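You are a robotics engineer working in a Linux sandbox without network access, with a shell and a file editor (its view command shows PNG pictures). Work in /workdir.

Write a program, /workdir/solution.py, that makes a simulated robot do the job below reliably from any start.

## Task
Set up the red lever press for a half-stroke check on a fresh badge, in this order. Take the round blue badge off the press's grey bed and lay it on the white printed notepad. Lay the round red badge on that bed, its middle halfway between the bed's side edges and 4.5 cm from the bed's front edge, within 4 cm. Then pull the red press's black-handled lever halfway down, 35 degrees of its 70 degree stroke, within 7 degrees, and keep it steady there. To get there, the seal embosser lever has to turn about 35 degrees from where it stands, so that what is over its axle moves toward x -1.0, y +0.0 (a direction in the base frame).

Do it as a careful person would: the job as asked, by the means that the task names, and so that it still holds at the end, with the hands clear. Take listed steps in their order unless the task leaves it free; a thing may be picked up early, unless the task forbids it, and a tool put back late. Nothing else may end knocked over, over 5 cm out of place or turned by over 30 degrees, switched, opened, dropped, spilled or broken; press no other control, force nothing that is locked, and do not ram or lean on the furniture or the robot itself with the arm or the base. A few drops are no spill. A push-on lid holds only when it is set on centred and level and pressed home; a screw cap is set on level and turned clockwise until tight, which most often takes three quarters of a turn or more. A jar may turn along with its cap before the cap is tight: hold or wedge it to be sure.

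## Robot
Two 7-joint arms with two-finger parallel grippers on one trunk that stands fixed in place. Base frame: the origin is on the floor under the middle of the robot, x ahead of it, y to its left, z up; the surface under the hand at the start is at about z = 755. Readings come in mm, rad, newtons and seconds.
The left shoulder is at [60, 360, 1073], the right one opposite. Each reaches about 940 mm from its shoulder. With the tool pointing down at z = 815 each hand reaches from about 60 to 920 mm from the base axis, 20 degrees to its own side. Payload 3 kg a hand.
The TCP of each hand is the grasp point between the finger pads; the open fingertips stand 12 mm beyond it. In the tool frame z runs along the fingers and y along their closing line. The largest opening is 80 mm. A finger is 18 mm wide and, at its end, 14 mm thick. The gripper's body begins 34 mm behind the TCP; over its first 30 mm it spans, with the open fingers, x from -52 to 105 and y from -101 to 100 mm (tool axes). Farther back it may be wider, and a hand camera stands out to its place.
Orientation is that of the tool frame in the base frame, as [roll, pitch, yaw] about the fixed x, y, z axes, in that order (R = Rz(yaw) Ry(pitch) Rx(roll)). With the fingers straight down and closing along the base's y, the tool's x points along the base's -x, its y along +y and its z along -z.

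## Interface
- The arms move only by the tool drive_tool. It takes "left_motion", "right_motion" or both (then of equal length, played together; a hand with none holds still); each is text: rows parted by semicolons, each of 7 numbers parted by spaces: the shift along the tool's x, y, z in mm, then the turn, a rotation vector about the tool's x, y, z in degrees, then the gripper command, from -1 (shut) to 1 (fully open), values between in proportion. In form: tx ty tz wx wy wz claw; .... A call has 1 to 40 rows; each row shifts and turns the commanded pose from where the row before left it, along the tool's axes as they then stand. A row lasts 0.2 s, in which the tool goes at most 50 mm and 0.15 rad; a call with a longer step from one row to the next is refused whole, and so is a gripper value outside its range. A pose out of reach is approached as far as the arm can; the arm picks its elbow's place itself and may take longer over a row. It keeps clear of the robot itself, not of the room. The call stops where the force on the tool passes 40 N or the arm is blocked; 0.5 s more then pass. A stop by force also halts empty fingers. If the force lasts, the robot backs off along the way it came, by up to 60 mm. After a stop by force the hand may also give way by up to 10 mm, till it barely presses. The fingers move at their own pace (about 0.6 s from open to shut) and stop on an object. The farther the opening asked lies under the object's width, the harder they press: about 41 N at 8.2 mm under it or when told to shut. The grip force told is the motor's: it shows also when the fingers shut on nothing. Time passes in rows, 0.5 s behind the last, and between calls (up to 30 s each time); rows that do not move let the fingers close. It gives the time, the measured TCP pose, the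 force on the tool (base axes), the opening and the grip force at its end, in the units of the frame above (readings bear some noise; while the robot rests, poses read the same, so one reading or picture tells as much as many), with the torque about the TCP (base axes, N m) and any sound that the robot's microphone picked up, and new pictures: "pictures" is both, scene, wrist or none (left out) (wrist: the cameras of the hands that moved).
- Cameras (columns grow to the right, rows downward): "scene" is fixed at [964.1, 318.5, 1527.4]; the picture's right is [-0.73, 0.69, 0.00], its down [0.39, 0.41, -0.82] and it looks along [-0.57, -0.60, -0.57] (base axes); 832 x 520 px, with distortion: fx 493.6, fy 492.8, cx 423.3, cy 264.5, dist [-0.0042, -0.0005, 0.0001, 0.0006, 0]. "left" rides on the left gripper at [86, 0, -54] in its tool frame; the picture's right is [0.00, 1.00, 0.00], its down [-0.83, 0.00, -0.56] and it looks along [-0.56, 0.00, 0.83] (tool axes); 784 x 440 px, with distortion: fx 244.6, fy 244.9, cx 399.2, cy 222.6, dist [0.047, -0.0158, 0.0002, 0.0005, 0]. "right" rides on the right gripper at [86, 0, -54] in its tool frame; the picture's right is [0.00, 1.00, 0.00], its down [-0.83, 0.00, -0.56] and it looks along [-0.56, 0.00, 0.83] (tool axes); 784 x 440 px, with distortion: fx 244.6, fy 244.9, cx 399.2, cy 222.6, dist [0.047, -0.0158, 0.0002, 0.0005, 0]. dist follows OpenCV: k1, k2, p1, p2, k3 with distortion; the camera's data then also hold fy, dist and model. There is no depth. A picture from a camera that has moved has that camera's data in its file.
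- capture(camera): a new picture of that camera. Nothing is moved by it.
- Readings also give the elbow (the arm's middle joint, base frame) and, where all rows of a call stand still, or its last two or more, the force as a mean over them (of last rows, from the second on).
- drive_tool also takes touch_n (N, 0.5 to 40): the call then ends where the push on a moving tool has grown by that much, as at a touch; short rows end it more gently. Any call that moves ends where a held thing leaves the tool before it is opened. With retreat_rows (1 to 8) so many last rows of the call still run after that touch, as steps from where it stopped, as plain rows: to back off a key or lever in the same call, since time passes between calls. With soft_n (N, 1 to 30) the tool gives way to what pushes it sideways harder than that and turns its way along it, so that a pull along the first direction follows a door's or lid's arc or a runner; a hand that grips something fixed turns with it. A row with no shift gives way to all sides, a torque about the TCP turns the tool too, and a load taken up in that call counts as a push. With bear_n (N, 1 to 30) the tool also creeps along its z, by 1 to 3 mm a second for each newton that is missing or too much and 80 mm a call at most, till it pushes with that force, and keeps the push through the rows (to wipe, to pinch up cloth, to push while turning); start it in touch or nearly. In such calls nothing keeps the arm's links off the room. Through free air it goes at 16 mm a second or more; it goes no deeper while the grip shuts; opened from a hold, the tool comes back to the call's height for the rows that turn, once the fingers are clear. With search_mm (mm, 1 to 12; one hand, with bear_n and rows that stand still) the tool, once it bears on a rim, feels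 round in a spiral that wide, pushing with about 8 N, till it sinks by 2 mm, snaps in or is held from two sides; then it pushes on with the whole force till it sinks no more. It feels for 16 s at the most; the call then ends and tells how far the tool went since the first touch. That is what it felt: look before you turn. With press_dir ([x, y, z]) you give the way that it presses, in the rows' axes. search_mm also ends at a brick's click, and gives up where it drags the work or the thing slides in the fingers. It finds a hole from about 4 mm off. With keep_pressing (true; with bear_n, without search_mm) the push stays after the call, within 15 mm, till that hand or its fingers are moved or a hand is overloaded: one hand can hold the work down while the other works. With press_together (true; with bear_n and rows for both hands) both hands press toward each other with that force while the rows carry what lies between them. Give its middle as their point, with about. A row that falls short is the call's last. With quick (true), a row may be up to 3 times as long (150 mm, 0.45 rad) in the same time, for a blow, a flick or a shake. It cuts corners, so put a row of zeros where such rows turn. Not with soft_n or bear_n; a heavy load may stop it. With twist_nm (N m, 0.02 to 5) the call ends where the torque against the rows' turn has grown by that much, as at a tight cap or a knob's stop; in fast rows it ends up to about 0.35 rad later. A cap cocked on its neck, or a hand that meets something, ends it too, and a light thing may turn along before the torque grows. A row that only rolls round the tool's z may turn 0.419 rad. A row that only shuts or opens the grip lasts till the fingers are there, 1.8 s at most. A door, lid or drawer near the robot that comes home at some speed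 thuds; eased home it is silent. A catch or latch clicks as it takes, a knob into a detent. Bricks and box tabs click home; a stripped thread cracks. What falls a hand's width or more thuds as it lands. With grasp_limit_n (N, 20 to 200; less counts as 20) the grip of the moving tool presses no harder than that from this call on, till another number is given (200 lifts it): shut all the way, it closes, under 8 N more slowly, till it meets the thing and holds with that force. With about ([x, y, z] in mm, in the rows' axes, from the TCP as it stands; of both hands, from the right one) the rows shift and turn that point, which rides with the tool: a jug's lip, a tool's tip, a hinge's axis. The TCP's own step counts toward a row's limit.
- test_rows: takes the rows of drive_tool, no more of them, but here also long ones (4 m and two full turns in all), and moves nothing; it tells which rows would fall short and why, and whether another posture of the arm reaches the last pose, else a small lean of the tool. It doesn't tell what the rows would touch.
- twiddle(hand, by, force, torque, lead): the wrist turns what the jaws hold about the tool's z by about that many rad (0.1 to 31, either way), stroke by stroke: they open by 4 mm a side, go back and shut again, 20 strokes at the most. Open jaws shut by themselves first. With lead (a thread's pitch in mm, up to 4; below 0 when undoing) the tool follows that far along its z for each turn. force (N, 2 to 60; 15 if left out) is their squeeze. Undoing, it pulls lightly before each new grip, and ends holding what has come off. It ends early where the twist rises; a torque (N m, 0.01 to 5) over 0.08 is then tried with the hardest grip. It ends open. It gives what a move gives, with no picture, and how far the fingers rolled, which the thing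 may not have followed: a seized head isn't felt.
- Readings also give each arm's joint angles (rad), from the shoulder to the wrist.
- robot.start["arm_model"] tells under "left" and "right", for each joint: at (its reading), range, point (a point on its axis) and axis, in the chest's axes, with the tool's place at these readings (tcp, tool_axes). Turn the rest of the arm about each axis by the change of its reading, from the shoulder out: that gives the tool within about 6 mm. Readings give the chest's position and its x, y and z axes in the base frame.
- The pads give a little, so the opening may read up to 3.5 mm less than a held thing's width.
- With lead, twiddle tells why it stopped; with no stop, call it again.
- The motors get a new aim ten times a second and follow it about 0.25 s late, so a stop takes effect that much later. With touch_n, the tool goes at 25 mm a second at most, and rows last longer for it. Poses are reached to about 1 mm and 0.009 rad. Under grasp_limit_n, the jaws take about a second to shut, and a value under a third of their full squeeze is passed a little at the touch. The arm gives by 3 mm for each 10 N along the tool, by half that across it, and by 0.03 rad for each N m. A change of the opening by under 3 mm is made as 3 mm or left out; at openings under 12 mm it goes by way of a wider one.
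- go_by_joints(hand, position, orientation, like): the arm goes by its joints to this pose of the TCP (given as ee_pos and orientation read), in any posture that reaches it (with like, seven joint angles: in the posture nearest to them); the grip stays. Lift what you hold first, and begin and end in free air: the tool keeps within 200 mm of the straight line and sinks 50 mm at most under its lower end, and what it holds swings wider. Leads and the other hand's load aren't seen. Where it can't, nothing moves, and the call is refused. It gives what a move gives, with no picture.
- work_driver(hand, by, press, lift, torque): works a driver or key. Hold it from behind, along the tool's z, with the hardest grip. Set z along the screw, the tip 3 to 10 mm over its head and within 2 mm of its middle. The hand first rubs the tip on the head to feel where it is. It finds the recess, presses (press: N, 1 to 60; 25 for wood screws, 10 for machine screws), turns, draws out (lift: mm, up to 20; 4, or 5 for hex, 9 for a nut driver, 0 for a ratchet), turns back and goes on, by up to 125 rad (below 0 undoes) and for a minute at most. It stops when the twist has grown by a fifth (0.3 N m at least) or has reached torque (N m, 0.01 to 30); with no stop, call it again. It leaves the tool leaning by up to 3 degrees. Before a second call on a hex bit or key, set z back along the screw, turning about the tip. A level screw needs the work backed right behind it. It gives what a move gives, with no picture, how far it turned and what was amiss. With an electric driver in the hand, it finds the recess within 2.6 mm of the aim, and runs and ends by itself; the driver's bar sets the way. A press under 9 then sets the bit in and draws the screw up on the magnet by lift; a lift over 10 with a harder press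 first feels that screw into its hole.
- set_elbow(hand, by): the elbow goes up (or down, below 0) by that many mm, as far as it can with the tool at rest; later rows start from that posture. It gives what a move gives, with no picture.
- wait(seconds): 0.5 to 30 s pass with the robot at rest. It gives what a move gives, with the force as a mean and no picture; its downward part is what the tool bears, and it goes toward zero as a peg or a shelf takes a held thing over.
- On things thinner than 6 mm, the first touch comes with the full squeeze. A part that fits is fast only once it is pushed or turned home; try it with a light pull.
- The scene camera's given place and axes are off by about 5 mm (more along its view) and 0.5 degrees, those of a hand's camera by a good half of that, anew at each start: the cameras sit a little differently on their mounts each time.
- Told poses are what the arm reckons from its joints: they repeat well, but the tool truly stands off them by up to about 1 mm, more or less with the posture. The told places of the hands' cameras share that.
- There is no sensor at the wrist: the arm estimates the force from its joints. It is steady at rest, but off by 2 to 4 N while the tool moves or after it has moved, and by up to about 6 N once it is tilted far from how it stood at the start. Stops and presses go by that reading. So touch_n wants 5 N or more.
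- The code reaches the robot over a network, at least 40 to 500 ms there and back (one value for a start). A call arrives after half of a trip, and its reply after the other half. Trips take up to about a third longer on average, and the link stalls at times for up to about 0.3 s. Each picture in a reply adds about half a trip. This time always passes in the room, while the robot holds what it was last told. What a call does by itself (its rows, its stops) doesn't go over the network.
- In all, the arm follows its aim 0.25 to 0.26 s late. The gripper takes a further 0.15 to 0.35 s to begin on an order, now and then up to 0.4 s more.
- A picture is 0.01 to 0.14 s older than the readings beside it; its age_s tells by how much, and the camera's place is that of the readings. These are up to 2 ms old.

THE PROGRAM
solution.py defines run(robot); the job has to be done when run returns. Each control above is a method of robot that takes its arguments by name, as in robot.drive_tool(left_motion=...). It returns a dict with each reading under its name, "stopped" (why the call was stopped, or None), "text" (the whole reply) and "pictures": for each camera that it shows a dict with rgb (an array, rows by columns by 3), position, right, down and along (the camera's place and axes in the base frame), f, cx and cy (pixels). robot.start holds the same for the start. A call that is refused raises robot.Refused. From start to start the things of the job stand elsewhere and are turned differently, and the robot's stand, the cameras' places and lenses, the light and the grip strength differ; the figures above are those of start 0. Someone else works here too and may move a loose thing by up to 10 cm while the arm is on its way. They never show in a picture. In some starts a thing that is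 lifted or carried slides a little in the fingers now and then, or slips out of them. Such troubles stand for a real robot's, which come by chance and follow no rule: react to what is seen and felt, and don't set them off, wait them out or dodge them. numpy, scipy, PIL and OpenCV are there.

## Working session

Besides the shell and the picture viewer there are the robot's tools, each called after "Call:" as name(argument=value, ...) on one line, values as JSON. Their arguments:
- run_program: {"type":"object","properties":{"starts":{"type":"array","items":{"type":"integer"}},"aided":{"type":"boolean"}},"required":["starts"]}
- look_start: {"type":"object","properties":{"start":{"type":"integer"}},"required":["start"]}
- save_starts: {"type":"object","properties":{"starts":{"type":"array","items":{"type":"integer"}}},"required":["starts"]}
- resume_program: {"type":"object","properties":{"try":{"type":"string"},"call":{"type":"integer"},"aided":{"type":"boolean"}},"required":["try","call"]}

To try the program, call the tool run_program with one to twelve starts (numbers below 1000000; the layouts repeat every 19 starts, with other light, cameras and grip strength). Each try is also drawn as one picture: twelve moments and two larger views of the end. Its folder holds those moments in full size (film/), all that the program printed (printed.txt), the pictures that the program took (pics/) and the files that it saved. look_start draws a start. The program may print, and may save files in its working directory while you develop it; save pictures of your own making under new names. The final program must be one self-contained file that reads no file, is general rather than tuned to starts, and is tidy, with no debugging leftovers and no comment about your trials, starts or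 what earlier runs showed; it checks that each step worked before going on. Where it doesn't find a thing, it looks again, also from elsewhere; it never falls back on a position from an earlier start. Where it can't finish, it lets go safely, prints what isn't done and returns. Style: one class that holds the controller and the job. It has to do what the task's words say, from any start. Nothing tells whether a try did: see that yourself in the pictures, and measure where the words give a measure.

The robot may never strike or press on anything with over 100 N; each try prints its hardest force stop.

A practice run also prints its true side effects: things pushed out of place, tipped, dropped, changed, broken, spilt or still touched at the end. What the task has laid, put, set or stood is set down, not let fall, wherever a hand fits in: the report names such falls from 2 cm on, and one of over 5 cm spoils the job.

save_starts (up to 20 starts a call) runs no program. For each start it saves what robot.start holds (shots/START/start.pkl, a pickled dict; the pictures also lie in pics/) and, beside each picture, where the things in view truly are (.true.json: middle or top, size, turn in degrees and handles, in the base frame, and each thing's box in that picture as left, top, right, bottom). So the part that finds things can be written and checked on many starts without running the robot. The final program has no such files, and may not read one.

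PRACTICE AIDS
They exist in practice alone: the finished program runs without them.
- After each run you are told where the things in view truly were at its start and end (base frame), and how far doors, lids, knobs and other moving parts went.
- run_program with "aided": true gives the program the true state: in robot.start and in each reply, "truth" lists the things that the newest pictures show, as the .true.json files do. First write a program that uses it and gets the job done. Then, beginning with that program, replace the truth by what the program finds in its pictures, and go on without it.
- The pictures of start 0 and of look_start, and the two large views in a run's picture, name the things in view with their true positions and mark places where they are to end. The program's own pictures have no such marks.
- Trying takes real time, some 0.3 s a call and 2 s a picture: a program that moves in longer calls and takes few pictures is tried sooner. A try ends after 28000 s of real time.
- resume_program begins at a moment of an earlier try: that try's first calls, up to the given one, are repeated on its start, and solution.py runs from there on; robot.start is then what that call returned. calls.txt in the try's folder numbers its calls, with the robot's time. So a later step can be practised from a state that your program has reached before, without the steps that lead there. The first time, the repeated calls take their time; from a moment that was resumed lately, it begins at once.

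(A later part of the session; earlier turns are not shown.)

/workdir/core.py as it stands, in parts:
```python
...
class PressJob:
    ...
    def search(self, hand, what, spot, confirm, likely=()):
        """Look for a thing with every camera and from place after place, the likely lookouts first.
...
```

Call:
run_program(starts=[260003,311,882481])

```text
start 260003: the program ran to its end; ended at 162 s after 87 calls; force stops 0; side effects: none; picture: runs/037_start260003/film.png
truly, at the start (base frame, mm): blue badge blank middle [496.0, -150.0, 799.0], turned -90.0 degrees; pad of statements middle [402.0, -362.0, 758.0], turned -64.0 degrees; red badge blank middle [387.0, 150.0, 759.0], turned 106.0 degrees; seal embosser bed top [541.0, -150.0, 795.0], turned -90.0 degrees; seal embosser lever middle [600.0, -204.0, 1010.0], turned to 0.0 degrees (shut 0.0, open 70.0); badge press lever middle [720.0, -354.0, 1013.0], turned to 0.0 degrees (shut 0.0, open 70.0)
truly, at the end (base frame, mm): blue badge blank middle [397.0, -364.0, 765.0], turned -180.0 degrees; pad of statements middle [402.0, -362.0, 758.0], turned -64.0 degrees; red badge blank middle [496.0, -150.0, 799.0], turned 106.0 degrees; seal embosser bed top [541.0, -150.0, 795.0], turned -90.0 degrees; seal embosser lever middle [526.0, -204.0, 986.0], turned to 35.9 degrees (shut 0.0, open 70.0); badge press lever middle [720.0, -354.0, 1013.0], turned to 0.0 degrees (shut 0.0, open 70.0)
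truly, parts that move: seal embosser lever turns from 0 (shut) to 70 (open) degrees: 0 at the start, 0 to 35.9 on the way, 35.9 at the end; badge press lever turns from 0 (shut) to 70 (open) degrees: 0 at the start, 0 to 0 on the way, 0 at the end; seal embosser ram slides from -1 (shut) to 31 (open) mm: -1 at the start, -1 to 14.4 on the way, 14.4 at the end; badge press ram slides from -1 (shut) to 31 (open) mm: -1 at the start, -1 to -1 on the way, -1 at the end; cream cabinet top drawer key turns from 0 (shut) to 90 (open) degrees: -0 at the start, -0 to -0 on the way, -0 at the end; cream cabinet top drawer slides from 0 (shut) to 285 (open) mm: 0 at the start, 0 to 0 on the way, 0 at the end; cream cabinet middle drawer slides from 0 (shut) to 285 (open) mm: 0 at the start, 0 to 0 on the way, 0 at the end
Done: blue badge on the notepad, red badge on the bed, lever at half stroke.

start 311: the program ran to its end; ended at 154 s after 87 calls; force stops 0; side effects: none; picture: runs/037_start311/film.png
truly, at the start (base frame, mm): blue badge blank middle [496.0, -150.0, 799.0], turned -90.0 degrees; pad of statements middle [402.0, -362.0, 758.0], turned -64.0 degrees; red badge blank middle [387.0, 150.0, 759.0], turned 106.0 degrees; seal embosser bed top [541.0, -150.0, 795.0], turned -90.0 degrees; seal embosser lever middle [600.0, -204.0, 1010.0], turned to 0.0 degrees (shut 0.0, open 70.0); badge press lever middle [720.0, -354.0, 1013.0], turned to 0.0 degrees (shut 0.0, open 70.0)
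truly, at the end (base frame, mm): blue badge blank middle [400.0, -363.0, 765.0], turned 150.0 degrees; pad of statements middle [402.0, -362.0, 758.0], turned -64.0 degrees; red badge blank middle [497.0, -151.0, 799.0], turned 106.0 degrees; seal embosser bed top [541.0, -150.0, 795.0], turned -90.0 degrees; seal embosser lever middle [526.0, -204.0, 986.0], turned to 35.9 degrees (shut 0.0, open 70.0); badge press lever middle [720.0, -354.0, 1013.0], turned to 0.0 degrees (shut 0.0, open 70.0)
truly, parts that move: seal embosser lever turns from 0 (shut) to 70 (open) degrees: 0 at the start, 0 to 35.9 on the way, 35.9 at the end; badge press lever turns from 0 (shut) to 70 (open) degrees: 0 at the start, 0 to 0 on the way, 0 at the end; seal embosser ram slides from -1 (shut) to 31 (open) mm: -1 at the start, -1 to 14.4 on the way, 14.4 at the end; badge press ram slides from -1 (shut) to 31 (open) mm: -1 at the start, -1 to -1 on the way, -1 at the end; cream cabinet top drawer key turns from 0 (shut) to 90 (open) degrees: -0 at the start, -0 to -0 on the way, -0 at the end; cream cabinet top drawer slides from 0 (shut) to 285 (open) mm: 0 at the start, 0 to 0 on the way, 0 at the end; cream cabinet middle drawer slides from 0 (shut) to 285 (open) mm: 0 at the start, 0 to 0 on the way, 0 at the end
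Done: blue badge on the notepad, red badge on the bed, lever at half stroke.

start 882481: the program ran to its end; ended at 243 s after 129 calls; force stops 0; side effects: none; picture: runs/037_start882481/film.png
truly, at the start (base frame, mm): blue badge blank middle [496.0, -150.0, 799.0], turned -90.0 degrees; pad of statements middle [402.0, -362.0, 758.0], turned -64.0 degrees; red badge blank middle [387.0, 150.0, 759.0], turned 106.0 degrees; seal embosser bed top [541.0, -150.0, 795.0], turned -90.0 degrees; seal embosser lever middle [600.0, -204.0, 1010.0], turned to 0.0 degrees (shut 0.0, open 70.0); badge press lever middle [720.0, -354.0, 1013.0], turned to 0.0 degrees (shut 0.0, open 70.0)
truly, at the end (base frame, mm): blue badge blank middle [401.0, -364.0, 765.0], turned -5.0 degrees; pad of statements middle [402.0, -362.0, 758.0], turned -64.0 degrees; red badge blank middle [497.0, -151.0, 799.0], turned 106.0 degrees; seal embosser bed top [541.0, -150.0, 795.0], turned -90.0 degrees; seal embosser lever middle [526.0, -204.0, 986.0], turned to 36.1 degrees (shut 0.0, open 70.0); badge press lever middle [720.0, -354.0, 1013.0], turned to 0.0 degrees (shut 0.0, open 70.0)
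truly, parts that move: seal embosser lever turns from 0 (shut) to 70 (open) degrees: 0 at the start, 0 to 36.1 on the way, 36.1 at the end; badge press lever turns from 0 (shut) to 70 (open) degrees: 0 at the start, 0 to 0 on the way, 0 at the end; seal embosser ram slides from -1 (shut) to 31 (open) mm: -1 at the start, -1 to 14.5 on the way, 14.5 at the end; badge press ram slides from -1 (shut) to 31 (open) mm: -1 at the start, -1 to -1 on the way, -1 at the end; cream cabinet top drawer key turns from 0 (shut) to 90 (open) degrees: -0 at the start, -0 to -0 on the way, -0 at the end; cream cabinet top drawer slides from 0 (shut) to 285 (open) mm: 0 at the start, 0 to 0 on the way, 0 at the end; cream cabinet middle drawer slides from 0 (shut) to 285 (open) mm: 0 at the start, 0 to 0 on the way, 0 at the end
Done: blue badge on the notepad, red badge on the bed, lever at half stroke.
```

```bash
cd /workdir && cp runs/036_start260003/solution.py solution.py && cat solution.py
```

```text
def run(robot):
    print(robot.start["stopped"], robot.start["right_ee_pos"], robot.start["right_force"])
```

Call:
resume_program(try="035_start260003", call=91)

```text
start 260003: the program ran to its end; ended at 141 s after 0 calls; force stops 1, the hardest at 40 N; side effects: none; picture: runs/038_start260003/film.png
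truly, at the start (base frame, mm): blue badge blank middle [496.0, -150.0, 799.0], turned -90.0 degrees; pad of statements middle [402.0, -362.0, 758.0], turned -64.0 degrees; red badge blank middle [387.0, 150.0, 759.0], turned 106.0 degrees; seal embosser bed top [541.0, -150.0, 795.0], turned -90.0 degrees; seal embosser lever middle [600.0, -204.0, 1010.0], turned to 0.0 degrees (shut 0.0, open 70.0); badge press lever middle [720.0, -354.0, 1013.0], turned to 0.0 degrees (shut 0.0, open 70.0)
truly, at the end (base frame, mm): blue badge blank middle [398.0, -363.0, 765.0], turned 176.0 degrees; pad of statements middle [402.0, -362.0, 758.0], turned -64.0 degrees; red badge blank middle [387.0, 150.0, 759.0], turned 106.0 degrees; seal embosser bed top [541.0, -150.0, 795.0], turned -90.0 degrees; seal embosser lever middle [600.0, -204.0, 1010.0], turned to 0.0 degrees (shut 0.0, open 70.0); cream cabinet top drawer key middle [321.0, 2.0, 684.0], turned to -0.0 degrees (shut 0.0, open 90.0); cream cabinet top drawer middle [465.0, -7.0, 590.0], slid to 0.0 (shut 0.0, open 285.0); red membership book middle [635.0, 115.0, 757.0], turned -90.0 degrees; seal embosser ram middle [580.0, -150.0, 837.0], slid to -1.0 (shut -1.0, open 31.0); seal embosser middle [570.0, -150.0, 838.0], turned -90.0 degrees; paid stamp middle [760.0, 80.0, 794.0], turned -90.0 degrees; grey-green rag middle [668.0, 422.0, 774.0], its own corners [[609.0, 491.0, 759.0], [723.0, 443.0, 761.0], [680.0, 262.0, 765.0], [682.0, 479.0, 797.0]], 30% lying open; ink pad middle [815.0, 205.0, 763.0], turned -90.0 degrees; cream cabinet middle drawer middle [465.0, -7.0, 374.0], slid to 0.0 (shut 0.0, open 285.0); pickup roller middle [400.0, -690.0, 827.0], turned -60.0 degrees; black fuser gear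 middle [400.0, -615.0, 817.0], turned -90.0 degrees
truly, parts that move: seal embosser lever turns from 0 (shut) to 70 (open) degrees: 0 at the start, 0 to 0 on the way, 0 at the end; badge press lever turns from 0 (shut) to 70 (open) degrees: 0 at the start, 0 to 0 on the way, 0 at the end; seal embosser ram slides from -1 (shut) to 31 (open) mm: -1 at the start, -1 to -1 on the way, -1 at the end; badge press ram slides from -1 (shut) to 31 (open) mm: -1 at the start, -1 to -1 on the way, -1 at the end; cream cabinet top drawer key turns from 0 (shut) to 90 (open) degrees: -0 at the start, -0 to -0 on the way, -0 at the end; cream cabinet top drawer slides from 0 (shut) to 285 (open) mm: 0 at the start, 0 to 0 on the way, 0 at the end; cream cabinet middle drawer slides from 0 (shut) to 285 (open) mm: 0 at the start, 0 to 0 on the way, 0 at the end
stopped in row 9 (left hand): the force on the tool passed its limit at 40 N (the readings are from after the stop); the commanded pose is now the measured one [380.4, -579.9, 1245.6] [-0.1, -0.4, -0.5]
```

```bash
cd /workdir && cat > solution.py <<'E'
def run(robot):
    print(robot.start["text"][:1500])
E
grep -n "^#" runs/037_start260003/log.txt | sed -n 1,200p | cut -c1-260 | grep " l n"
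```

```text
1:#1 t3.2 l n13 [] p[380.0, 339.9, 1245.7] F[-1.0, -0.3, 0.7] w80.1 q[0.5, -0.77, -0.28, 2.28, -0.19, 1.61, 0.29] 
81:#43 t72.7 l n8 [] p[372.4, 151.1, 1204.8] F[1.5, 0.7, 1.5] w80.1 q[0.63, -0.46, -0.08, 2.17, 0.08, 1.61, 0.56] 
88:#46 t74.4 l n3 [] p[372.5, 231.0, 1204.6] F[0.5, -0.1, 0.5] w80.1 q[0.56, -0.58, -0.16, 2.25, 0.0, 1.65, 0.44] 
91:#48 t76.1 l n4 [] p[302.3, 151.5, 1204.4] F[1.0, 0.0, 0.9] w80.1 q[0.65, -0.64, -0.01, 2.3, 0.11, 1.65, 0.64] 
97:#51 t78.8 l n4 [] p[372.1, 152.3, 1204.8] F[0.2, -0.3, 1.3] w80.1 q[0.61, -0.46, -0.07, 2.16, 0.08, 1.62, 0.55] 
102:#53 t83.9 l n0 ['joints'] p[372.4, 152.8, 1204.9] F[-0.2, 0.1, 1.1] w80.1 q[-1.43, 0.81, 2.32, 2.14, -0.37, 1.71, 1.07] 
105:#55 t87.2 l n11 [] p[382.4, 151.8, 899.2] F[0.3, 0.1, 1.5] w80.1 q[-1.31, 0.56, 1.76, 2.71, -0.86, 0.76, 1.18] 
109:#57 t88.8 l n3 [] p[384.2, 150.9, 813.7] F[0.2, -0.4, -0.4] w80.1 q[-0.68, 0.38, 1.04, 2.69, -1.39, 0.38, 1.65] 
113:#59 t90.3 l n3 [] p[385.1, 150.9, 784.6] F[0.5, 0.4, 0.8] w80.1 q[-0.55, 0.48, 0.91, 2.64, -1.76, 0.44, 1.97] 
114:#60 t92.6 l n8 ['touch_n'] p[383.8, 150.3, 773.5] F[0.8, -0.2, 2.2] w80.1 q[-0.52, 0.52, 0.88, 2.63, -1.81, 0.47, 2.0] 
115:#61 t95.5 l n21 ['touch_n'] p[384.0, 150.4, 769.2] F[-0.1, -0.2, 0.4] w80.1 q[-0.51, 0.54, 0.87, 2.62, -1.82, 0.48, 2.02] STOP stopped in row 11 (left hand): the force on the tool changed by as much as was asked; the commanded pose now l
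116:#62 t96.3 l n1 [] p[383.8, 150.5, 770.1] F[0.6, -0.6, 1.2] w80.1 q[-0.52, 0.54, 0.87, 2.62, -1.82, 0.48, 2.01] 
117:#63 t98.1 l n1 [] p[384.2, 150.2, 770.0] F[0.6, 0.6, -0.4] w56.4 q[-0.51, 0.54, 0.87, 2.62, -1.81, 0.48, 2.0] 
122:#65 t103.9 l n25 [] p[493.9, -150.0, 821.4] F[0.1, -0.4, -0.2] w56.4 q[0.13, 0.94, 0.89, 1.77, -1.25, 0.9, 1.64] 
123:#66 t104.7 l n1 [] p[493.3, -150.4, 821.8] F[0.3, 0.5, 0.2] w56.4 q[0.13, 0.94, 0.89, 1.77, -1.25, 0.9, 1.64] 
124:#67 t106.5 l n6 ['touch_n'] p[493.2, -149.7, 813.8] F[0.1, 0.7, 0.7] w56.4 q[0.13, 0.95, 0.88, 1.77, -1.26, 0.89, 1.65] 
125:#68 t109.4 l n22 ['touch_n'] p[493.7, -149.5, 810.2] F[0.0, 0.6, 1.5] w56.4 q[0.14, 0.95, 0.87, 1.76, -1.26, 0.89, 1.65] STOP stopped in row 11 (left hand): the force on the tool changed by as much as was asked; the commanded pose now l
126:#69 t110.9 l n1 [] p[493.8, -149.5, 810.2] F[0.4, 0.4, 1.1] w80.1 q[0.14, 0.95, 0.87, 1.76, -1.26, 0.89, 1.65] 
127:#70 t112.9 l n7 [] p[460.2, -149.3, 936.0] F[0.3, 0.0, 0.9] w80.1 q[0.01, 0.72, 1.08, 1.88, -1.05, 1.0, 1.57] 
133:#72 t115.9 l n10 [] p[460.7, -149.4, 1204.5] F[1.0, 0.1, 0.2] w80.1 q[-0.08, 0.5, 1.35, 1.5, -0.74, 1.45, 1.28] 
134:#73 t120.2 l n18 [] p[379.3, 340.0, 1243.7] F[1.0, -0.1, 0.1] w80.1 q[-1.6, 1.28, 2.48, 2.21, -0.71, 2.02, 0.96] 
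```

Call:
resume_program(try="035_start260003", call=91)

```text
start 260003: the program ran to its end; ended at 141 s after 0 calls; force stops 1, the hardest at 40 N; side effects: none; picture: runs/039_start260003/film.png
truly, at the start (base frame, mm): blue badge blank middle [496.0, -150.0, 799.0], turned -90.0 degrees; pad of statements middle [402.0, -362.0, 758.0], turned -64.0 degrees; red badge blank middle [387.0, 150.0, 759.0], turned 106.0 degrees; seal embosser bed top [541.0, -150.0, 795.0], turned -90.0 degrees; seal embosser lever middle [600.0, -204.0, 1010.0], turned to 0.0 degrees (shut 0.0, open 70.0); badge press lever middle [720.0, -354.0, 1013.0], turned to 0.0 degrees (shut 0.0, open 70.0)
truly, at the end (base frame, mm): blue badge blank middle [398.0, -363.0, 765.0], turned 176.0 degrees; pad of statements middle [402.0, -362.0, 758.0], turned -64.0 degrees; red badge blank middle [387.0, 150.0, 759.0], turned 106.0 degrees; seal embosser bed top [541.0, -150.0, 795.0], turned -90.0 degrees; seal embosser lever middle [600.0, -204.0, 1010.0], turned to 0.0 degrees (shut 0.0, open 70.0); cream cabinet top drawer key middle [321.0, 2.0, 684.0], turned to -0.0 degrees (shut 0.0, open 90.0); cream cabinet top drawer middle [465.0, -7.0, 590.0], slid to 0.0 (shut 0.0, open 285.0); red membership book middle [635.0, 115.0, 757.0], turned -90.0 degrees; seal embosser ram middle [580.0, -150.0, 837.0], slid to -1.0 (shut -1.0, open 31.0); seal embosser middle [570.0, -150.0, 838.0], turned -90.0 degrees; folded newspaper middle [500.0, 325.0, 462.0], its own corners [[358.0, 406.0, 440.0], [359.0, 236.0, 445.0], [648.0, 245.0, 462.0], [641.0, 415.0, 463.0]], 100% lying open; paid stamp middle [760.0, 80.0, 794.0], turned -90.0 degrees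; grey-green rag middle [668.0, 422.0, 774.0], its own corners [[609.0, 491.0, 759.0], [723.0, 443.0, 761.0], [680.0, 262.0, 765.0], [682.0, 479.0, 797.0]], 30% lying open; ink pad middle [815.0, 205.0, 763.0], turned -90.0 degrees; cream cabinet middle drawer middle [465.0, -7.0, 374.0], slid to 0.0 (shut 0.0, open 285.0); pickup roller middle [400.0, -690.0, 827.0], turned -60.0 degrees
truly, parts that move: seal embosser lever turns from 0 (shut) to 70 (open) degrees: 0 at the start, 0 to 0 on the way, 0 at the end; badge press lever turns from 0 (shut) to 70 (open) degrees: 0 at the start, 0 to 0 on the way, 0 at the end; cream cabinet top drawer key turns from 0 (shut) to 90 (open) degrees: -0 at the start, -0 to -0 on the way, -0 at the end; cream cabinet top drawer slides from 0 (shut) to 285 (open) mm: 0 at the start, 0 to 0 on the way, 0 at the end; seal embosser ram slides from -1 (shut) to 31 (open) mm: -1 at the start, -1 to -1 on the way, -1 at the end; cream cabinet middle drawer slides from 0 (shut) to 285 (open) mm: 0 at the start, 0 to 0 on the way, 0 at the end
clock: 141.4
left_ee_pos: [384.9, 151.7, 769.5]
left_orientation: [-3.14, 0.262, 2.876]
left_force: [-0.1, -0.1, 0.4]
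left_wrist_torque: [-0.13, 0.05, 0.03]
left_gripper_width: 80.1
left_finger_force: 0.1
left_joint angles: [-0.674, 0.646, 0.962, 2.627, -1.916, 0.506, 1.735]
left_elbow: [280.0, 449.0, 1297.0]
right_ee_pos: [380.4, -579.9, 1245.6]
right_orientation: [-3.138, -0.002, 3.14]
right_force: [-0.1, -0.4, -0.5]
right_wrist_torque: [0.14, 0.01, -0.1]
right_gripper_width: 80.1
right_finger_force: 0.1
right_joint angles: [1.74, 0.658, -2.583, 2.128, 0.326, 1.592, -0.932]
right_elbow: [80.1, -217.0, 1366.0]
left joints allow a turn about the tool's z of: [6.283, -0.524]
chest position: [0.2, 0.1, 1072.9]
chest axes: [[1.0, 0.0, -0.0001], [0.0, 1.0, -0.0001], [0.0001, 0.0001, 1.0]]
stops so far: 1, the hardest at 40 N
stopped in row 9 (left hand): the force on the tool passed its limit at 40 N (the readings are from after the stop); the commanded pose is now the measured one
```

```bash
cd /workdir && cp core.py solution.py && md5sum solution.py && python3 - <<'E'
import os,re,random
used={int(re.search(r'start(\d+)',d)[1]) for d in os.listdir('runs') if 'start' in d}
for d in ('shots',):
    if os.path.isdir(d): used|={int(x) for x in os.listdir(d) if x.isdigit()}
random.seed(20261229)
out=[]
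lay=list(range(19)); random.shuffle(lay)
for l in lay:
    while True:
        n=random.randrange(1000,52000)*19+l
        if n not in used and n<1000000: break
    out.append(n)
print(out, [n%19 for n in out])
E
```

```text
6ea7c484b39dbc4fbba7ce32dea69427  solution.py
[904528, 592977, 858935, 243786, 857088, 488988, 545065, 372323, 689841, 726788, 129790, 816838, 112018, 452894, 775640, 579648, 507837, 668146, 570767] [14, 6, 2, 16, 17, 4, 12, 18, 8, 0, 1, 9, 13, 10, 3, 15, 5, 11, 7]
```

Call:
run_program(starts=[904528,592977,858935,243786,857088,488988,545065,372323,689841,726788,129790,816838])

```text
start 904528: the program ran to its end; ended at 232 s after 127 calls; force stops 0; side effects: none; picture: runs/040_start904528/film.png
truly, at the start (base frame, mm): blue badge blank middle [546.0, -150.0, 799.0], turned -90.0 degrees; pad of statements middle [433.0, -397.0, 758.0], turned -131.0 degrees; red badge blank middle [511.0, 226.0, 759.0], turned 122.0 degrees; seal embosser bed top [591.0, -150.0, 795.0], turned -90.0 degrees; seal embosser lever middle [650.0, -204.0, 1010.0], turned to 0.0 degrees (shut 0.0, open 70.0); badge press lever middle [770.0, -354.0, 1013.0], turned to 0.0 degrees (shut 0.0, open 70.0)
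truly, at the end (base frame, mm): blue badge blank middle [435.0, -398.0, 765.0], turned -70.0 degrees; pad of statements middle [433.0, -397.0, 758.0], turned -131.0 degrees; red badge blank middle [549.0, -150.0, 799.0], turned 119.0 degrees; seal embosser bed top [591.0, -150.0, 795.0], turned -90.0 degrees; seal embosser lever middle [578.0, -204.0, 987.0], turned to 35.1 degrees (shut 0.0, open 70.0); badge press lever middle [770.0, -354.0, 1013.0], turned to 0.0 degrees (shut 0.0, open 70.0)
truly, parts that move: seal embosser lever turns from 0 (shut) to 70 (open) degrees: 0 at the start, 0 to 35.1 on the way, 35.1 at the end; badge press lever turns from 0 (shut) to 70 (open) degrees: 0 at the start, 0 to 0 on the way, 0 at the end; seal embosser ram slides from -1 (shut) to 31 (open) mm: -1 at the start, -1 to 14 on the way, 14 at the end; badge press ram slides from -1 (shut) to 31 (open) mm: -1 at the start, -1 to -1 on the way, -1 at the end; cream cabinet top drawer key turns from 0 (shut) to 90 (open) degrees: -0 at the start, -0 to -0 on the way, -0 at the end; cream cabinet top drawer slides from 0 (shut) to 285 (open) mm: 0 at the start, 0 to 0 on the way, 0 at the end
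Done: blue badge on the notepad, red badge on the bed, lever at half stroke.

start 592977: the program ran to its end; ended at 229 s after 117 calls; force stops 0; side effects: none; picture: runs/040_start592977/film.png
truly, at the start (base frame, mm): blue badge blank middle [546.0, -150.0, 799.0], turned -90.0 degrees; pad of statements middle [440.0, -344.0, 758.0], turned 68.0 degrees; red badge blank middle [408.0, -107.0, 759.0], turned -93.0 degrees; seal embosser bed top [591.0, -150.0, 795.0], turned -90.0 degrees; seal embosser lever middle [650.0, -204.0, 1010.0], turned to 0.0 degrees (shut 0.0, open 70.0)
truly, at the end (base frame, mm): blue badge blank middle [440.0, -345.0, 765.0], turned 46.0 degrees; pad of statements middle [440.0, -344.0, 758.0], turned 67.0 degrees; red badge blank middle [549.0, -149.0, 799.0], turned -108.0 degrees; seal embosser bed top [591.0, -150.0, 795.0], turned -90.0 degrees; seal embosser lever middle [578.0, -204.0, 987.0], turned to 35.0 degrees (shut 0.0, open 70.0); badge press lever middle [770.0, -354.0, 1013.0], turned to 0.0 degrees (shut 0.0, open 70.0)
truly, parts that move: seal embosser lever turns from 0 (shut) to 70 (open) degrees: 0 at the start, 0 to 35.1 on the way, 35 at the end; badge press lever turns from 0 (shut) to 70 (open) degrees: 0 at the start, 0 to 0 on the way, 0 at the end; seal embosser ram slides from -1 (shut) to 31 (open) mm: -1 at the start, -1 to 14 on the way, 14 at the end; badge press ram slides from -1 (shut) to 31 (open) mm: -1 at the start, -1 to -1 on the way, -1 at the end; cream cabinet top drawer key turns from 0 (shut) to 90 (open) degrees: -0 at the start, -0 to -0 on the way, -0 at the end; cream cabinet top drawer slides from 0 (shut) to 285 (open) mm: 0 at the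 start, 0 to 0 on the way, 0 at the end; cream cabinet middle drawer slides from 0 (shut) to 285 (open) mm: 0 at the start, 0 to 0 on the way, 0 at the end
Done: blue badge on the notepad, red badge on the bed, lever at half stroke.

start 858935: the program ran to its end; ended at 179 s after 87 calls; force stops 0; side effects: none; picture: runs/040_start858935/film.png
truly, at the start (base frame, mm): blue badge blank middle [496.0, -150.0, 799.0], turned -90.0 degrees; pad of statements middle [462.0, -422.0, 758.0], turned -27.0 degrees; red badge blank middle [389.0, 187.0, 759.0], turned -90.0 degrees; seal embosser bed top [541.0, -150.0, 795.0], turned -90.0 degrees; seal embosser lever middle [600.0, -204.0, 1010.0], turned to 0.0 degrees (shut 0.0, open 70.0); badge press lever middle [720.0, -354.0, 1013.0], turned to 0.0 degrees (shut 0.0, open 70.0)
truly, at the end (base frame, mm): blue badge blank middle [461.0, -424.0, 765.0], turned -90.0 degrees; pad of statements middle [462.0, -422.0, 758.0], turned -27.0 degrees; red badge blank middle [499.0, -150.0, 799.0], turned -118.0 degrees; seal embosser bed top [541.0, -150.0, 795.0], turned -90.0 degrees; seal embosser lever middle [528.0, -204.0, 987.0], turned to 35.1 degrees (shut 0.0, open 70.0); badge press lever middle [720.0, -354.0, 1013.0], turned to 0.0 degrees (shut 0.0, open 70.0)
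truly, parts that move: seal embosser lever turns from 0 (shut) to 70 (open) degrees: 0 at the start, 0 to 35.1 on the way, 35.1 at the end; badge press lever turns from 0 (shut) to 70 (open) degrees: 0 at the start, 0 to 0 on the way, 0 at the end; seal embosser ram slides from -1 (shut) to 31 (open) mm: -1 at the start, -1 to 14 on the way, 14 at the end; badge press ram slides from -1 (shut) to 31 (open) mm: -1 at the start, -1 to -1 on the way, -1 at the end; cream cabinet top drawer key turns from 0 (shut) to 90 (open) degrees: -0 at the start, -0 to -0 on the way, -0 at the end; cream cabinet top drawer slides from 0 (shut) to 285 (open) mm: 0 at the start, 0 to 0 on the way, 0 at the end
Done: blue badge on the notepad, red badge on the bed, lever at half stroke.

start 243786: the program ran to its end; ended at 208 s after 115 calls; force stops 0; side effects: none; picture: runs/040_start243786/film.png
truly, at the start (base frame, mm): blue badge blank middle [496.0, -150.0, 799.0], turned -90.0 degrees; pad of statements middle [396.0, -425.0, 758.0], turned -29.0 degrees; red badge blank middle [337.0, -2.0, 759.0], turned 25.0 degrees; seal embosser bed top [541.0, -150.0, 795.0], turned -90.0 degrees; seal embosser lever middle [600.0, -204.0, 1010.0], turned to 0.0 degrees (shut 0.0, open 70.0); badge press lever middle [720.0, -354.0, 1013.0], turned to 0.0 degrees (shut 0.0, open 70.0)
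truly, at the end (base frame, mm): blue badge blank middle [396.0, -426.0, 765.0], turned 171.0 degrees; pad of statements middle [396.0, -425.0, 758.0], turned -29.0 degrees; red badge blank middle [499.0, -149.0, 799.0], turned 154.0 degrees; seal embosser bed top [541.0, -150.0, 795.0], turned -90.0 degrees; seal embosser lever middle [528.0, -204.0, 987.0], turned to 35.3 degrees (shut 0.0, open 70.0); badge press lever middle [720.0, -354.0, 1013.0], turned to 0.0 degrees (shut 0.0, open 70.0)
truly, parts that move: seal embosser lever turns from 0 (shut) to 70 (open) degrees: 0 at the start, 0 to 35.3 on the way, 35.3 at the end; badge press lever turns from 0 (shut) to 70 (open) degrees: 0 at the start, 0 to 0 on the way, 0 at the end; seal embosser ram slides from -1 (shut) to 31 (open) mm: -1 at the start, -1 to 14.1 on the way, 14.1 at the end; badge press ram slides from -1 (shut) to 31 (open) mm: -1 at the start, -1 to -1 on the way, -1 at the end; cream cabinet top drawer key turns from 0 (shut) to 90 (open) degrees: -0 at the start, -0 to -0 on the way, -0 at the end; cream cabinet top drawer slides from 0 (shut) to 285 (open) mm: 0 at the start, 0 to 0 on the way, 0 at the end
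Done: blue badge on the notepad, red badge on the bed, lever at half stroke.

start 857088: the program ran to its end; ended at 155 s after 87 calls; force stops 0; side effects: none; picture: runs/040_start857088/film.png
truly, at the start (base frame, mm): blue badge blank middle [496.0, -150.0, 799.0], turned -90.0 degrees; pad of statements middle [492.0, -404.0, 758.0], turned -39.0 degrees; red badge blank middle [393.0, 82.0, 759.0], turned -9.0 degrees; seal embosser bed top [541.0, -150.0, 795.0], turned -90.0 degrees; seal embosser lever middle [600.0, -204.0, 1010.0], turned to 0.0 degrees (shut 0.0, open 70.0)
truly, at the end (base frame, mm): blue badge blank middle [492.0, -402.0, 765.0], turned -90.0 degrees; pad of statements middle [492.0, -404.0, 758.0], turned -39.0 degrees; red badge blank middle [502.0, -151.0, 799.0], turned -10.0 degrees; seal embosser bed top [541.0, -150.0, 795.0], turned -90.0 degrees; seal embosser lever middle [528.0, -204.0, 987.0], turned to 35.1 degrees (shut 0.0, open 70.0); badge press lever middle [720.0, -354.0, 1013.0], turned to 0.0 degrees (shut 0.0, open 70.0)
truly, parts that move: seal embosser lever turns from 0 (shut) to 70 (open) degrees: 0 at the start, 0 to 35.1 on the way, 35.1 at the end; badge press lever turns from 0 (shut) to 70 (open) degrees: 0 at the start, 0 to 0 on the way, 0 at the end; seal embosser ram slides from -1 (shut) to 31 (open) mm: -1 at the start, -1 to 14 on the way, 14 at the end; badge press ram slides from -1 (shut) to 31 (open) mm: -1 at the start, -1 to -1 on the way, -1 at the end; cream cabinet top drawer key turns from 0 (shut) to 90 (open) degrees: -0 at the start, -0 to -0 on the way, -0 at the end; cream cabinet top drawer slides from 0 (shut) to 285 (open) mm: 0 at the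 start, 0 to 0 on the way, 0 at the end; cream cabinet middle drawer slides from 0 (shut) to 285 (open) mm: 0 at the start, 0 to 0 on the way, 0 at the end
Done: blue badge on the notepad, red badge on the bed, lever at half stroke.

start 488988: the program ran to its end; ended at 206 s after 116 calls; force stops 0; side effects: none; picture: runs/040_start488988/film.png
truly, at the start (base frame, mm): blue badge blank middle [596.0, -150.0, 799.0], turned -90.0 degrees; pad of statements middle [604.0, -465.0, 758.0], turned 5.0 degrees; red badge blank middle [531.0, 89.0, 759.0], turned -146.0 degrees; seal embosser bed top [641.0, -150.0, 795.0], turned -90.0 degrees; seal embosser lever middle [700.0, -204.0, 1010.0], turned to 0.0 degrees (shut 0.0, open 70.0); badge press lever middle [820.0, -354.0, 1013.0], turned to 0.0 degrees (shut 0.0, open 70.0)
truly, at the end (base frame, mm): blue badge blank middle [601.0, -465.0, 765.0], turned -151.0 degrees; pad of statements middle [604.0, -465.0, 758.0], turned 5.0 degrees; red badge blank middle [598.0, -150.0, 799.0], turned -146.0 degrees; seal embosser bed top [641.0, -150.0, 795.0], turned -90.0 degrees; seal embosser lever middle [628.0, -204.0, 987.0], turned to 34.9 degrees (shut 0.0, open 70.0); badge press lever middle [820.0, -354.0, 1013.0], turned to 0.0 degrees (shut 0.0, open 70.0)
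truly, parts that move: seal embosser lever turns from 0 (shut) to 70 (open) degrees: 0 at the start, 0 to 34.9 on the way, 34.9 at the end; badge press lever turns from 0 (shut) to 70 (open) degrees: 0 at the start, 0 to 0 on the way, 0 at the end; seal embosser ram slides from -1 (shut) to 31 (open) mm: -1 at the start, -1 to 13.9 on the way, 13.9 at the end; badge press ram slides from -1 (shut) to 31 (open) mm: -1 at the start, -1 to -1 on the way, -1 at the end; cream cabinet top drawer key turns from 0 (shut) to 90 (open) degrees: -0 at the start, -0 to -0 on the way, -0 at the end; cream cabinet top drawer slides from 0 (shut) to 285 (open) mm: 0 at the start, 0 to 0 on the way, 0 at the end
Done: blue badge on the notepad, red badge on the bed, lever at half stroke.

start 545065: the program ran to its end; ended at 203 s after 108 calls; force stops 0; side effects: none; picture: runs/040_start545065/film.png
truly, at the start (base frame, mm): blue badge blank middle [496.0, -150.0, 799.0], turned -90.0 degrees; pad of statements middle [412.0, -335.0, 758.0], turned 32.0 degrees; red badge blank middle [534.0, 233.0, 759.0], turned -44.0 degrees; seal embosser bed top [541.0, -150.0, 795.0], turned -90.0 degrees; seal embosser lever middle [600.0, -204.0, 1010.0], turned to 0.0 degrees (shut 0.0, open 70.0); badge press lever middle [720.0, -354.0, 1013.0], turned to 0.0 degrees (shut 0.0, open 70.0)
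truly, at the end (base frame, mm): blue badge blank middle [408.0, -334.0, 765.0], turned -166.0 degrees; pad of statements middle [412.0, -335.0, 758.0], turned 32.0 degrees; red badge blank middle [497.0, -149.0, 799.0], turned -44.0 degrees; seal embosser bed top [541.0, -150.0, 795.0], turned -90.0 degrees; seal embosser lever middle [526.0, -204.0, 986.0], turned to 36.2 degrees (shut 0.0, open 70.0); badge press lever middle [720.0, -354.0, 1013.0], turned to 0.0 degrees (shut 0.0, open 70.0)
truly, parts that move: seal embosser lever turns from 0 (shut) to 70 (open) degrees: 0 at the start, 0 to 36.2 on the way, 36.2 at the end; badge press lever turns from 0 (shut) to 70 (open) degrees: 0 at the start, 0 to 0 on the way, 0 at the end; seal embosser ram slides from -1 (shut) to 31 (open) mm: -1 at the start, -1 to 14.5 on the way, 14.5 at the end; badge press ram slides from -1 (shut) to 31 (open) mm: -1 at the start, -1 to -1 on the way, -1 at the end; cream cabinet top drawer key turns from 0 (shut) to 90 (open) degrees: -0 at the start, -0 to -0 on the way, -0 at the end; cream cabinet top drawer slides from 0 (shut) to 285 (open) mm: 0 at the start, 0 to 0 on the way, 0 at the end
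Done: blue badge on the notepad, red badge on the bed, lever at half stroke.

start 372323: the program ran to its end; ended at 212 s after 116 calls; force stops 0; side effects: none; picture: runs/040_start372323/film.png
truly, at the start (base frame, mm): blue badge blank middle [546.0, -150.0, 799.0], turned -90.0 degrees; pad of statements middle [485.0, -451.0, 758.0], turned 8.0 degrees; red badge blank middle [629.0, -14.0, 759.0], turned -86.0 degrees; seal embosser bed top [591.0, -150.0, 795.0], turned -90.0 degrees; seal embosser lever middle [650.0, -204.0, 1010.0], turned to 0.0 degrees (shut 0.0, open 70.0)
truly, at the end (base frame, mm): blue badge blank middle [485.0, -451.0, 765.0], turned -135.0 degrees; pad of statements middle [485.0, -451.0, 758.0], turned 8.0 degrees; red badge blank middle [550.0, -151.0, 799.0], turned -26.0 degrees; seal embosser bed top [591.0, -150.0, 795.0], turned -90.0 degrees; seal embosser lever middle [578.0, -204.0, 987.0], turned to 35.1 degrees (shut 0.0, open 70.0); badge press lever middle [770.0, -354.0, 1013.0], turned to 0.0 degrees (shut 0.0, open 70.0)
truly, parts that move: seal embosser lever turns from 0 (shut) to 70 (open) degrees: 0 at the start, 0 to 35.1 on the way, 35.1 at the end; badge press lever turns from 0 (shut) to 70 (open) degrees: 0 at the start, 0 to 0 on the way, 0 at the end; seal embosser ram slides from -1 (shut) to 31 (open) mm: -1 at the start, -1 to 14 on the way, 14 at the end; badge press ram slides from -1 (shut) to 31 (open) mm: -1 at the start, -1 to -1 on the way, -1 at the end; cream cabinet top drawer key turns from 0 (shut) to 90 (open) degrees: -0 at the start, -0 to -0 on the way, -0 at the end; cream cabinet top drawer slides from 0 (shut) to 285 (open) mm: 0 at the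 start, 0 to 0 on the way, 0 at the end
Done: blue badge on the notepad, red badge on the bed, lever at half stroke.

start 689841: the program ran to its end; ended at 216 s after 127 calls; force stops 0; side effects: none; picture: runs/040_start689841/film.png
truly, at the start (base frame, mm): blue badge blank middle [546.0, -150.0, 799.0], turned -90.0 degrees; pad of statements middle [451.0, -320.0, 758.0], turned 127.0 degrees; red badge blank middle [466.0, 28.0, 759.0], turned 114.0 degrees; seal embosser bed top [591.0, -150.0, 795.0], turned -90.0 degrees; seal embosser lever middle [650.0, -204.0, 1010.0], turned to 0.0 degrees (shut 0.0, open 70.0); badge press lever middle [770.0, -354.0, 1013.0], turned to 0.0 degrees (shut 0.0, open 70.0)
truly, at the end (base frame, mm): blue badge blank middle [448.0, -321.0, 765.0], turned 42.0 degrees; pad of statements middle [451.0, -320.0, 758.0], turned 127.0 degrees; red badge blank middle [546.0, -151.0, 799.0], turned 115.0 degrees; seal embosser bed top [591.0, -150.0, 795.0], turned -90.0 degrees; seal embosser lever middle [578.0, -204.0, 987.0], turned to 34.9 degrees (shut 0.0, open 70.0); badge press lever middle [770.0, -354.0, 1013.0], turned to 0.0 degrees (shut 0.0, open 70.0)
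truly, parts that move: seal embosser lever turns from 0 (shut) to 70 (open) degrees: 0 at the start, 0 to 34.9 on the way, 34.9 at the end; badge press lever turns from 0 (shut) to 70 (open) degrees: 0 at the start, 0 to 0 on the way, 0 at the end; seal embosser ram slides from -1 (shut) to 31 (open) mm: -1 at the start, -1 to 14 on the way, 14 at the end; badge press ram slides from -1 (shut) to 31 (open) mm: -1 at the start, -1 to -1 on the way, -1 at the end; cream cabinet top drawer key turns from 0 (shut) to 90 (open) degrees: -0 at the start, -0 to -0 on the way, -0 at the end; cream cabinet top drawer slides from 0 (shut) to 285 (open) mm: 0 at the start, 0 to 0 on the way, 0 at the end; cream cabinet middle drawer slides from 0 (shut) to 285 (open) mm: 0 at the start, 0 to 0 on the way, 0 at the end
Done: blue badge on the notepad, red badge on the bed, lever at half stroke.

start 726788: the program ran to its end; ended at 261 s after 116 calls; force stops 0; side effects: none; picture: runs/040_start726788/film.png
truly, at the start (base frame, mm): blue badge blank middle [546.0, -200.0, 799.0], turned -90.0 degrees; pad of statements middle [529.0, -525.0, 758.0], turned -99.0 degrees; red badge blank middle [573.0, 0.0, 759.0], turned -116.0 degrees; seal embosser bed top [591.0, -200.0, 795.0], turned -90.0 degrees; seal embosser lever middle [650.0, -254.0, 1010.0], turned to 0.0 degrees (shut 0.0, open 70.0)
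truly, at the end (base frame, mm): blue badge blank middle [529.0, -529.0, 765.0], turned -149.0 degrees; pad of statements middle [529.0, -525.0, 758.0], turned -99.0 degrees; red badge blank middle [549.0, -201.0, 799.0], turned -117.0 degrees; seal embosser bed top [591.0, -200.0, 795.0], turned -90.0 degrees; seal embosser lever middle [576.0, -254.0, 986.0], turned to 36.2 degrees (shut 0.0, open 70.0); badge press lever middle [770.0, -404.0, 1013.0], turned to 0.0 degrees (shut 0.0, open 70.0)
truly, parts that move: seal embosser lever turns from 0 (shut) to 70 (open) degrees: 0 at the start, 0 to 36.2 on the way, 36.2 at the end; badge press lever turns from 0 (shut) to 70 (open) degrees: 0 at the start, 0 to 0 on the way, 0 at the end; seal embosser ram slides from -1 (shut) to 31 (open) mm: -1 at the start, -1 to 14.5 on the way, 14.5 at the end; badge press ram slides from -1 (shut) to 31 (open) mm: -1 at the start, -1 to -1 on the way, -1 at the end; cream cabinet top drawer key turns from 0 (shut) to 90 (open) degrees: -0 at the start, -0 to -0 on the way, -0 at the end; cream cabinet top drawer slides from 0 (shut) to 285 (open) mm: 0 at the start, 0 to 0 on the way, 0 at the end
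Done: blue badge on the notepad, red badge on the bed, lever at half stroke.

start 129790: the program ran to its end; ended at 192 s after 87 calls; force stops 0; side effects: none; picture: runs/040_start129790/film.png
truly, at the start (base frame, mm): blue badge blank middle [546.0, -200.0, 799.0], turned -90.0 degrees; pad of statements middle [449.0, -428.0, 758.0], turned 117.0 degrees; red badge blank middle [393.0, 44.0, 759.0], turned -126.0 degrees; seal embosser bed top [591.0, -200.0, 795.0], turned -90.0 degrees; seal embosser lever middle [650.0, -254.0, 1010.0], turned to 0.0 degrees (shut 0.0, open 70.0); badge press lever middle [770.0, -404.0, 1013.0], turned to 0.0 degrees (shut 0.0, open 70.0)
truly, at the end (base frame, mm): blue badge blank middle [447.0, -428.0, 765.0], turned 165.0 degrees; pad of statements middle [449.0, -428.0, 758.0], turned 117.0 degrees; red badge blank middle [546.0, -200.0, 799.0], turned 9.0 degrees; seal embosser bed top [591.0, -200.0, 795.0], turned -90.0 degrees; seal embosser lever middle [576.0, -254.0, 986.0], turned to 36.1 degrees (shut 0.0, open 70.0); badge press lever middle [770.0, -404.0, 1013.0], turned to 0.0 degrees (shut 0.0, open 70.0)
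truly, parts that move: seal embosser lever turns from 0 (shut) to 70 (open) degrees: 0 at the start, 0 to 36.1 on the way, 36.1 at the end; badge press lever turns from 0 (shut) to 70 (open) degrees: 0 at the start, 0 to 0 on the way, 0 at the end; seal embosser ram slides from -1 (shut) to 31 (open) mm: -1 at the start, -1 to 14.5 on the way, 14.5 at the end; badge press ram slides from -1 (shut) to 31 (open) mm: -1 at the start, -1 to -1 on the way, -1 at the end; cream cabinet top drawer key turns from 0 (shut) to 90 (open) degrees: -0 at the start, -0 to -0 on the way, -0 at the end; cream cabinet top drawer slides from 0 (shut) to 285 (open) mm: 0 at the start, 0 to 0 on the way, 0 at the end
Done: blue badge on the notepad, red badge on the bed, lever at half stroke.

start 816838: the program ran to its end; ended at 180 s after 88 calls; force stops 0; side effects: none; picture: runs/040_start816838/film.png
truly, at the start (base frame, mm): blue badge blank middle [496.0, -200.0, 799.0], turned -90.0 degrees; pad of statements middle [398.0, -431.0, 758.0], turned -68.0 degrees; red badge blank middle [364.0, 155.0, 759.0], turned -116.0 degrees; seal embosser bed top [541.0, -200.0, 795.0], turned -90.0 degrees; seal embosser lever middle [600.0, -254.0, 1010.0], turned to 0.0 degrees (shut 0.0, open 70.0); badge press lever middle [720.0, -404.0, 1013.0], turned to 0.0 degrees (shut 0.0, open 70.0)
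truly, at the end (base frame, mm): blue badge blank middle [395.0, -432.0, 765.0], turned 142.0 degrees; pad of statements middle [398.0, -431.0, 758.0], turned -68.0 degrees; red badge blank middle [497.0, -200.0, 799.0], turned -27.0 degrees; seal embosser bed top [541.0, -200.0, 795.0], turned -90.0 degrees; seal embosser lever middle [526.0, -254.0, 986.0], turned to 35.9 degrees (shut 0.0, open 70.0); badge press lever middle [720.0, -404.0, 1013.0], turned to 0.0 degrees (shut 0.0, open 70.0)
truly, parts that move: seal embosser lever turns from 0 (shut) to 70 (open) degrees: 0 at the start, 0 to 35.9 on the way, 35.9 at the end; badge press lever turns from 0 (shut) to 70 (open) degrees: 0 at the start, 0 to 0 on the way, 0 at the end; seal embosser ram slides from -1 (shut) to 31 (open) mm: -1 at the start, -1 to 14.4 on the way, 14.4 at the end; badge press ram slides from -1 (shut) to 31 (open) mm: -1 at the start, -1 to -1 on the way, -1 at the end; cream cabinet top drawer key turns from 0 (shut) to 90 (open) degrees: -0 at the start, -0 to -0 on the way, -0 at the end; cream cabinet top drawer slides from 0 (shut) to 285 (open) mm: 0 at the start, 0 to 0 on the way, 0 at the end
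Done: blue badge on the notepad, red badge on the bed, lever at half stroke.
```

```bash
cd /workdir && for d in runs/040_*; do echo "$d $(wc -l < $d/calls.txt) $(ls $d/pics | grep -c png) pics"; awk '{c=$4; if(c=="drive_tool")s=s"d"; else if(c=="capture")s=s"c"; else if(c=="test_rows")s=s"T"; else if(c=="go_by_joints")s=s"J"; else if (c=="wait") s=s"W"; else s=s"?"} END{print s}' $d/calls.txt; done; cat mont.py; ls runs/040_start904528/pics | head -80
```

```text
runs/040_start129790 87 31 pics
dcdccdcdccddccdcdccdJdcdcdddddTdcdddddcddcdccdcdccdcJTdcdcdddddTddddddcdddcddddWddddcWc
runs/040_start243786 115 37 pics
dcdccdcdccddccdcdccdJdcdcdddddTdddcdccdcJTdcdcdddddTdcdddddcddcdccdcdccdcJTTTTTTTTdcdcdddddTddddddcdddcddddWddddcWc
runs/040_start372323 116 40 pics
dcdccdcdccddccdcdccdJdcdcdcdcdcdddddddcdcdcdddddddcdcdcdddddTdcdddddcddcdccdcdccdcTdcdcdddddTddddddcdddcddddWddddcWc
runs/040_start488988 116 40 pics
dcdccdcdccddccdcdccddcdcdcdcdcdddddddcdcdcdddddddcdcdcdddddTdcdddddcddcdccdcdccdcJTdcdcdddddTddddddcdddcddddWddddcWc
runs/040_start545065 108 37 pics
dcdccdcdccddccdcdccdJdcdcdddddTdddcdccdcJTdcdcdddddTdcdddddcddcdccdcdccdcJTdcdcdddddTddddddcdddcddddWddddcWc
runs/040_start592977 117 40 pics
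dcdccdcdccddccdcdccdJdcdcdcdcdcdddddddcdcdcdddddddcdcdcdddddTdcdddddcddcdccdcdccdcTddcdcdddddTddddddcdddcddddWddddcWc
runs/040_start689841 127 41 pics
dcdccdcdccddccdcdccdJdcdcdddddTdddcdccdcJTddcdcdddddTdcdddddcddcdccdcdccdcJTdcdcdddddTdddcdcJTdcdcdddddTddddddcdddcddddWddddcWc
runs/040_start726788 116 40 pics
dcdccdcdccddccdcdccdJdcdcdcdcdcdddddddcdcdcdddddddcdcdcdddddTdcdddddcddcdccdcdccdcTdcdcdddddTddddddcdddcddddWddddcWc
runs/040_start816838 88 31 pics
dcdccdcdccddccdcdccdJdcdcdddddTdcdddddcddcdccdcdccdcJTTdcdcdddddTddddddcdddcddddWddddcWc
runs/040_start857088 87 31 pics
dcdccdcdccddccdcdccdJdcdcdddddTdcdddddcddcdccdcdccdcJTdcdcdddddTddddddcdddcddddWddddcWc
runs/040_start858935 87 31 pics
dcdccdcdccddccdcdccdJdcdcdddddTdcdddddcddcdccdcdccdcJTdcdcdddddTddddddcdddcddddWddddcWc
runs/040_start904528 127 42 pics
dcdccdcdccddccdcdccdJdcdcdddddTdddccdccdcJTdcdcdddddTdcdddddcddcdccdcdccdcJTdcdcdddddTdddcdcJTdcdcdddddTddddddcdddcddddWddddcWc
import sys,cv2,numpy as np,glob,os
def mont(files,out,cols=3,w=560):
    ims=[]
    for f in files:
        im=cv2.imread(f); im=cv2.resize(im,(w,int(w*440/784)),interpolation=cv2.INTER_AREA)
        cv2.putText(im,'/'.join(f.split('/')[1::2])[:-4],(5,18),0,.55,(0,255,255),2); ims.append(im)
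    while len(ims)%cols: ims.append(ims[0]*0)
    cv2.imwrite(out,np.vstack([np.hstack(ims[i:i+cols]) for i in range(0,len(ims),cols)]))
if __name__=='__main__':
    mont(sys.argv[1:],'v/m.png')
000_left.json
000_left.png
000_right.json
000_right.png
000_scene.json
000_scene.png
002_left.json
002_left.png
005_right.json
005_right.png
006_right.json
006_right.png
009_right.json
009_right.png
011_right.json
011_right.png
012_right.json
012_right.png
016_right.json
016_right.png
017_right.json
017_right.png
019_right.json
019_right.png
022_right.json
022_right.png
023_right.json
023_right.png
029_right.json
029_right.png
031_right.json
031_right.png
044_right.json
044_right.png
045_left.json
045_left.png
048_right.json
048_right.png
049_right.json
049_right.png
051_right.json
051_right.png
056_right.json
056_right.png
059_right.json
059_right.png
069_right.json
069_right.png
076_right.json
076_right.png
080_left.json
080_left.png
083_left.json
083_left.png
084_left.json
084_left.png
086_left.json
086_left.png
088_left.json
088_left.png
089_left.json
089_left.png
092_left.json
092_left.png
097_left.json
097_left.png
099_left.json
099_left.png
111_left.json
111_left.png
114_left.json
114_left.png
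118_left.json
118_left.png
120_left.json
120_left.png
136_left.json
136_left.png
141_right.json
141_right.png
```

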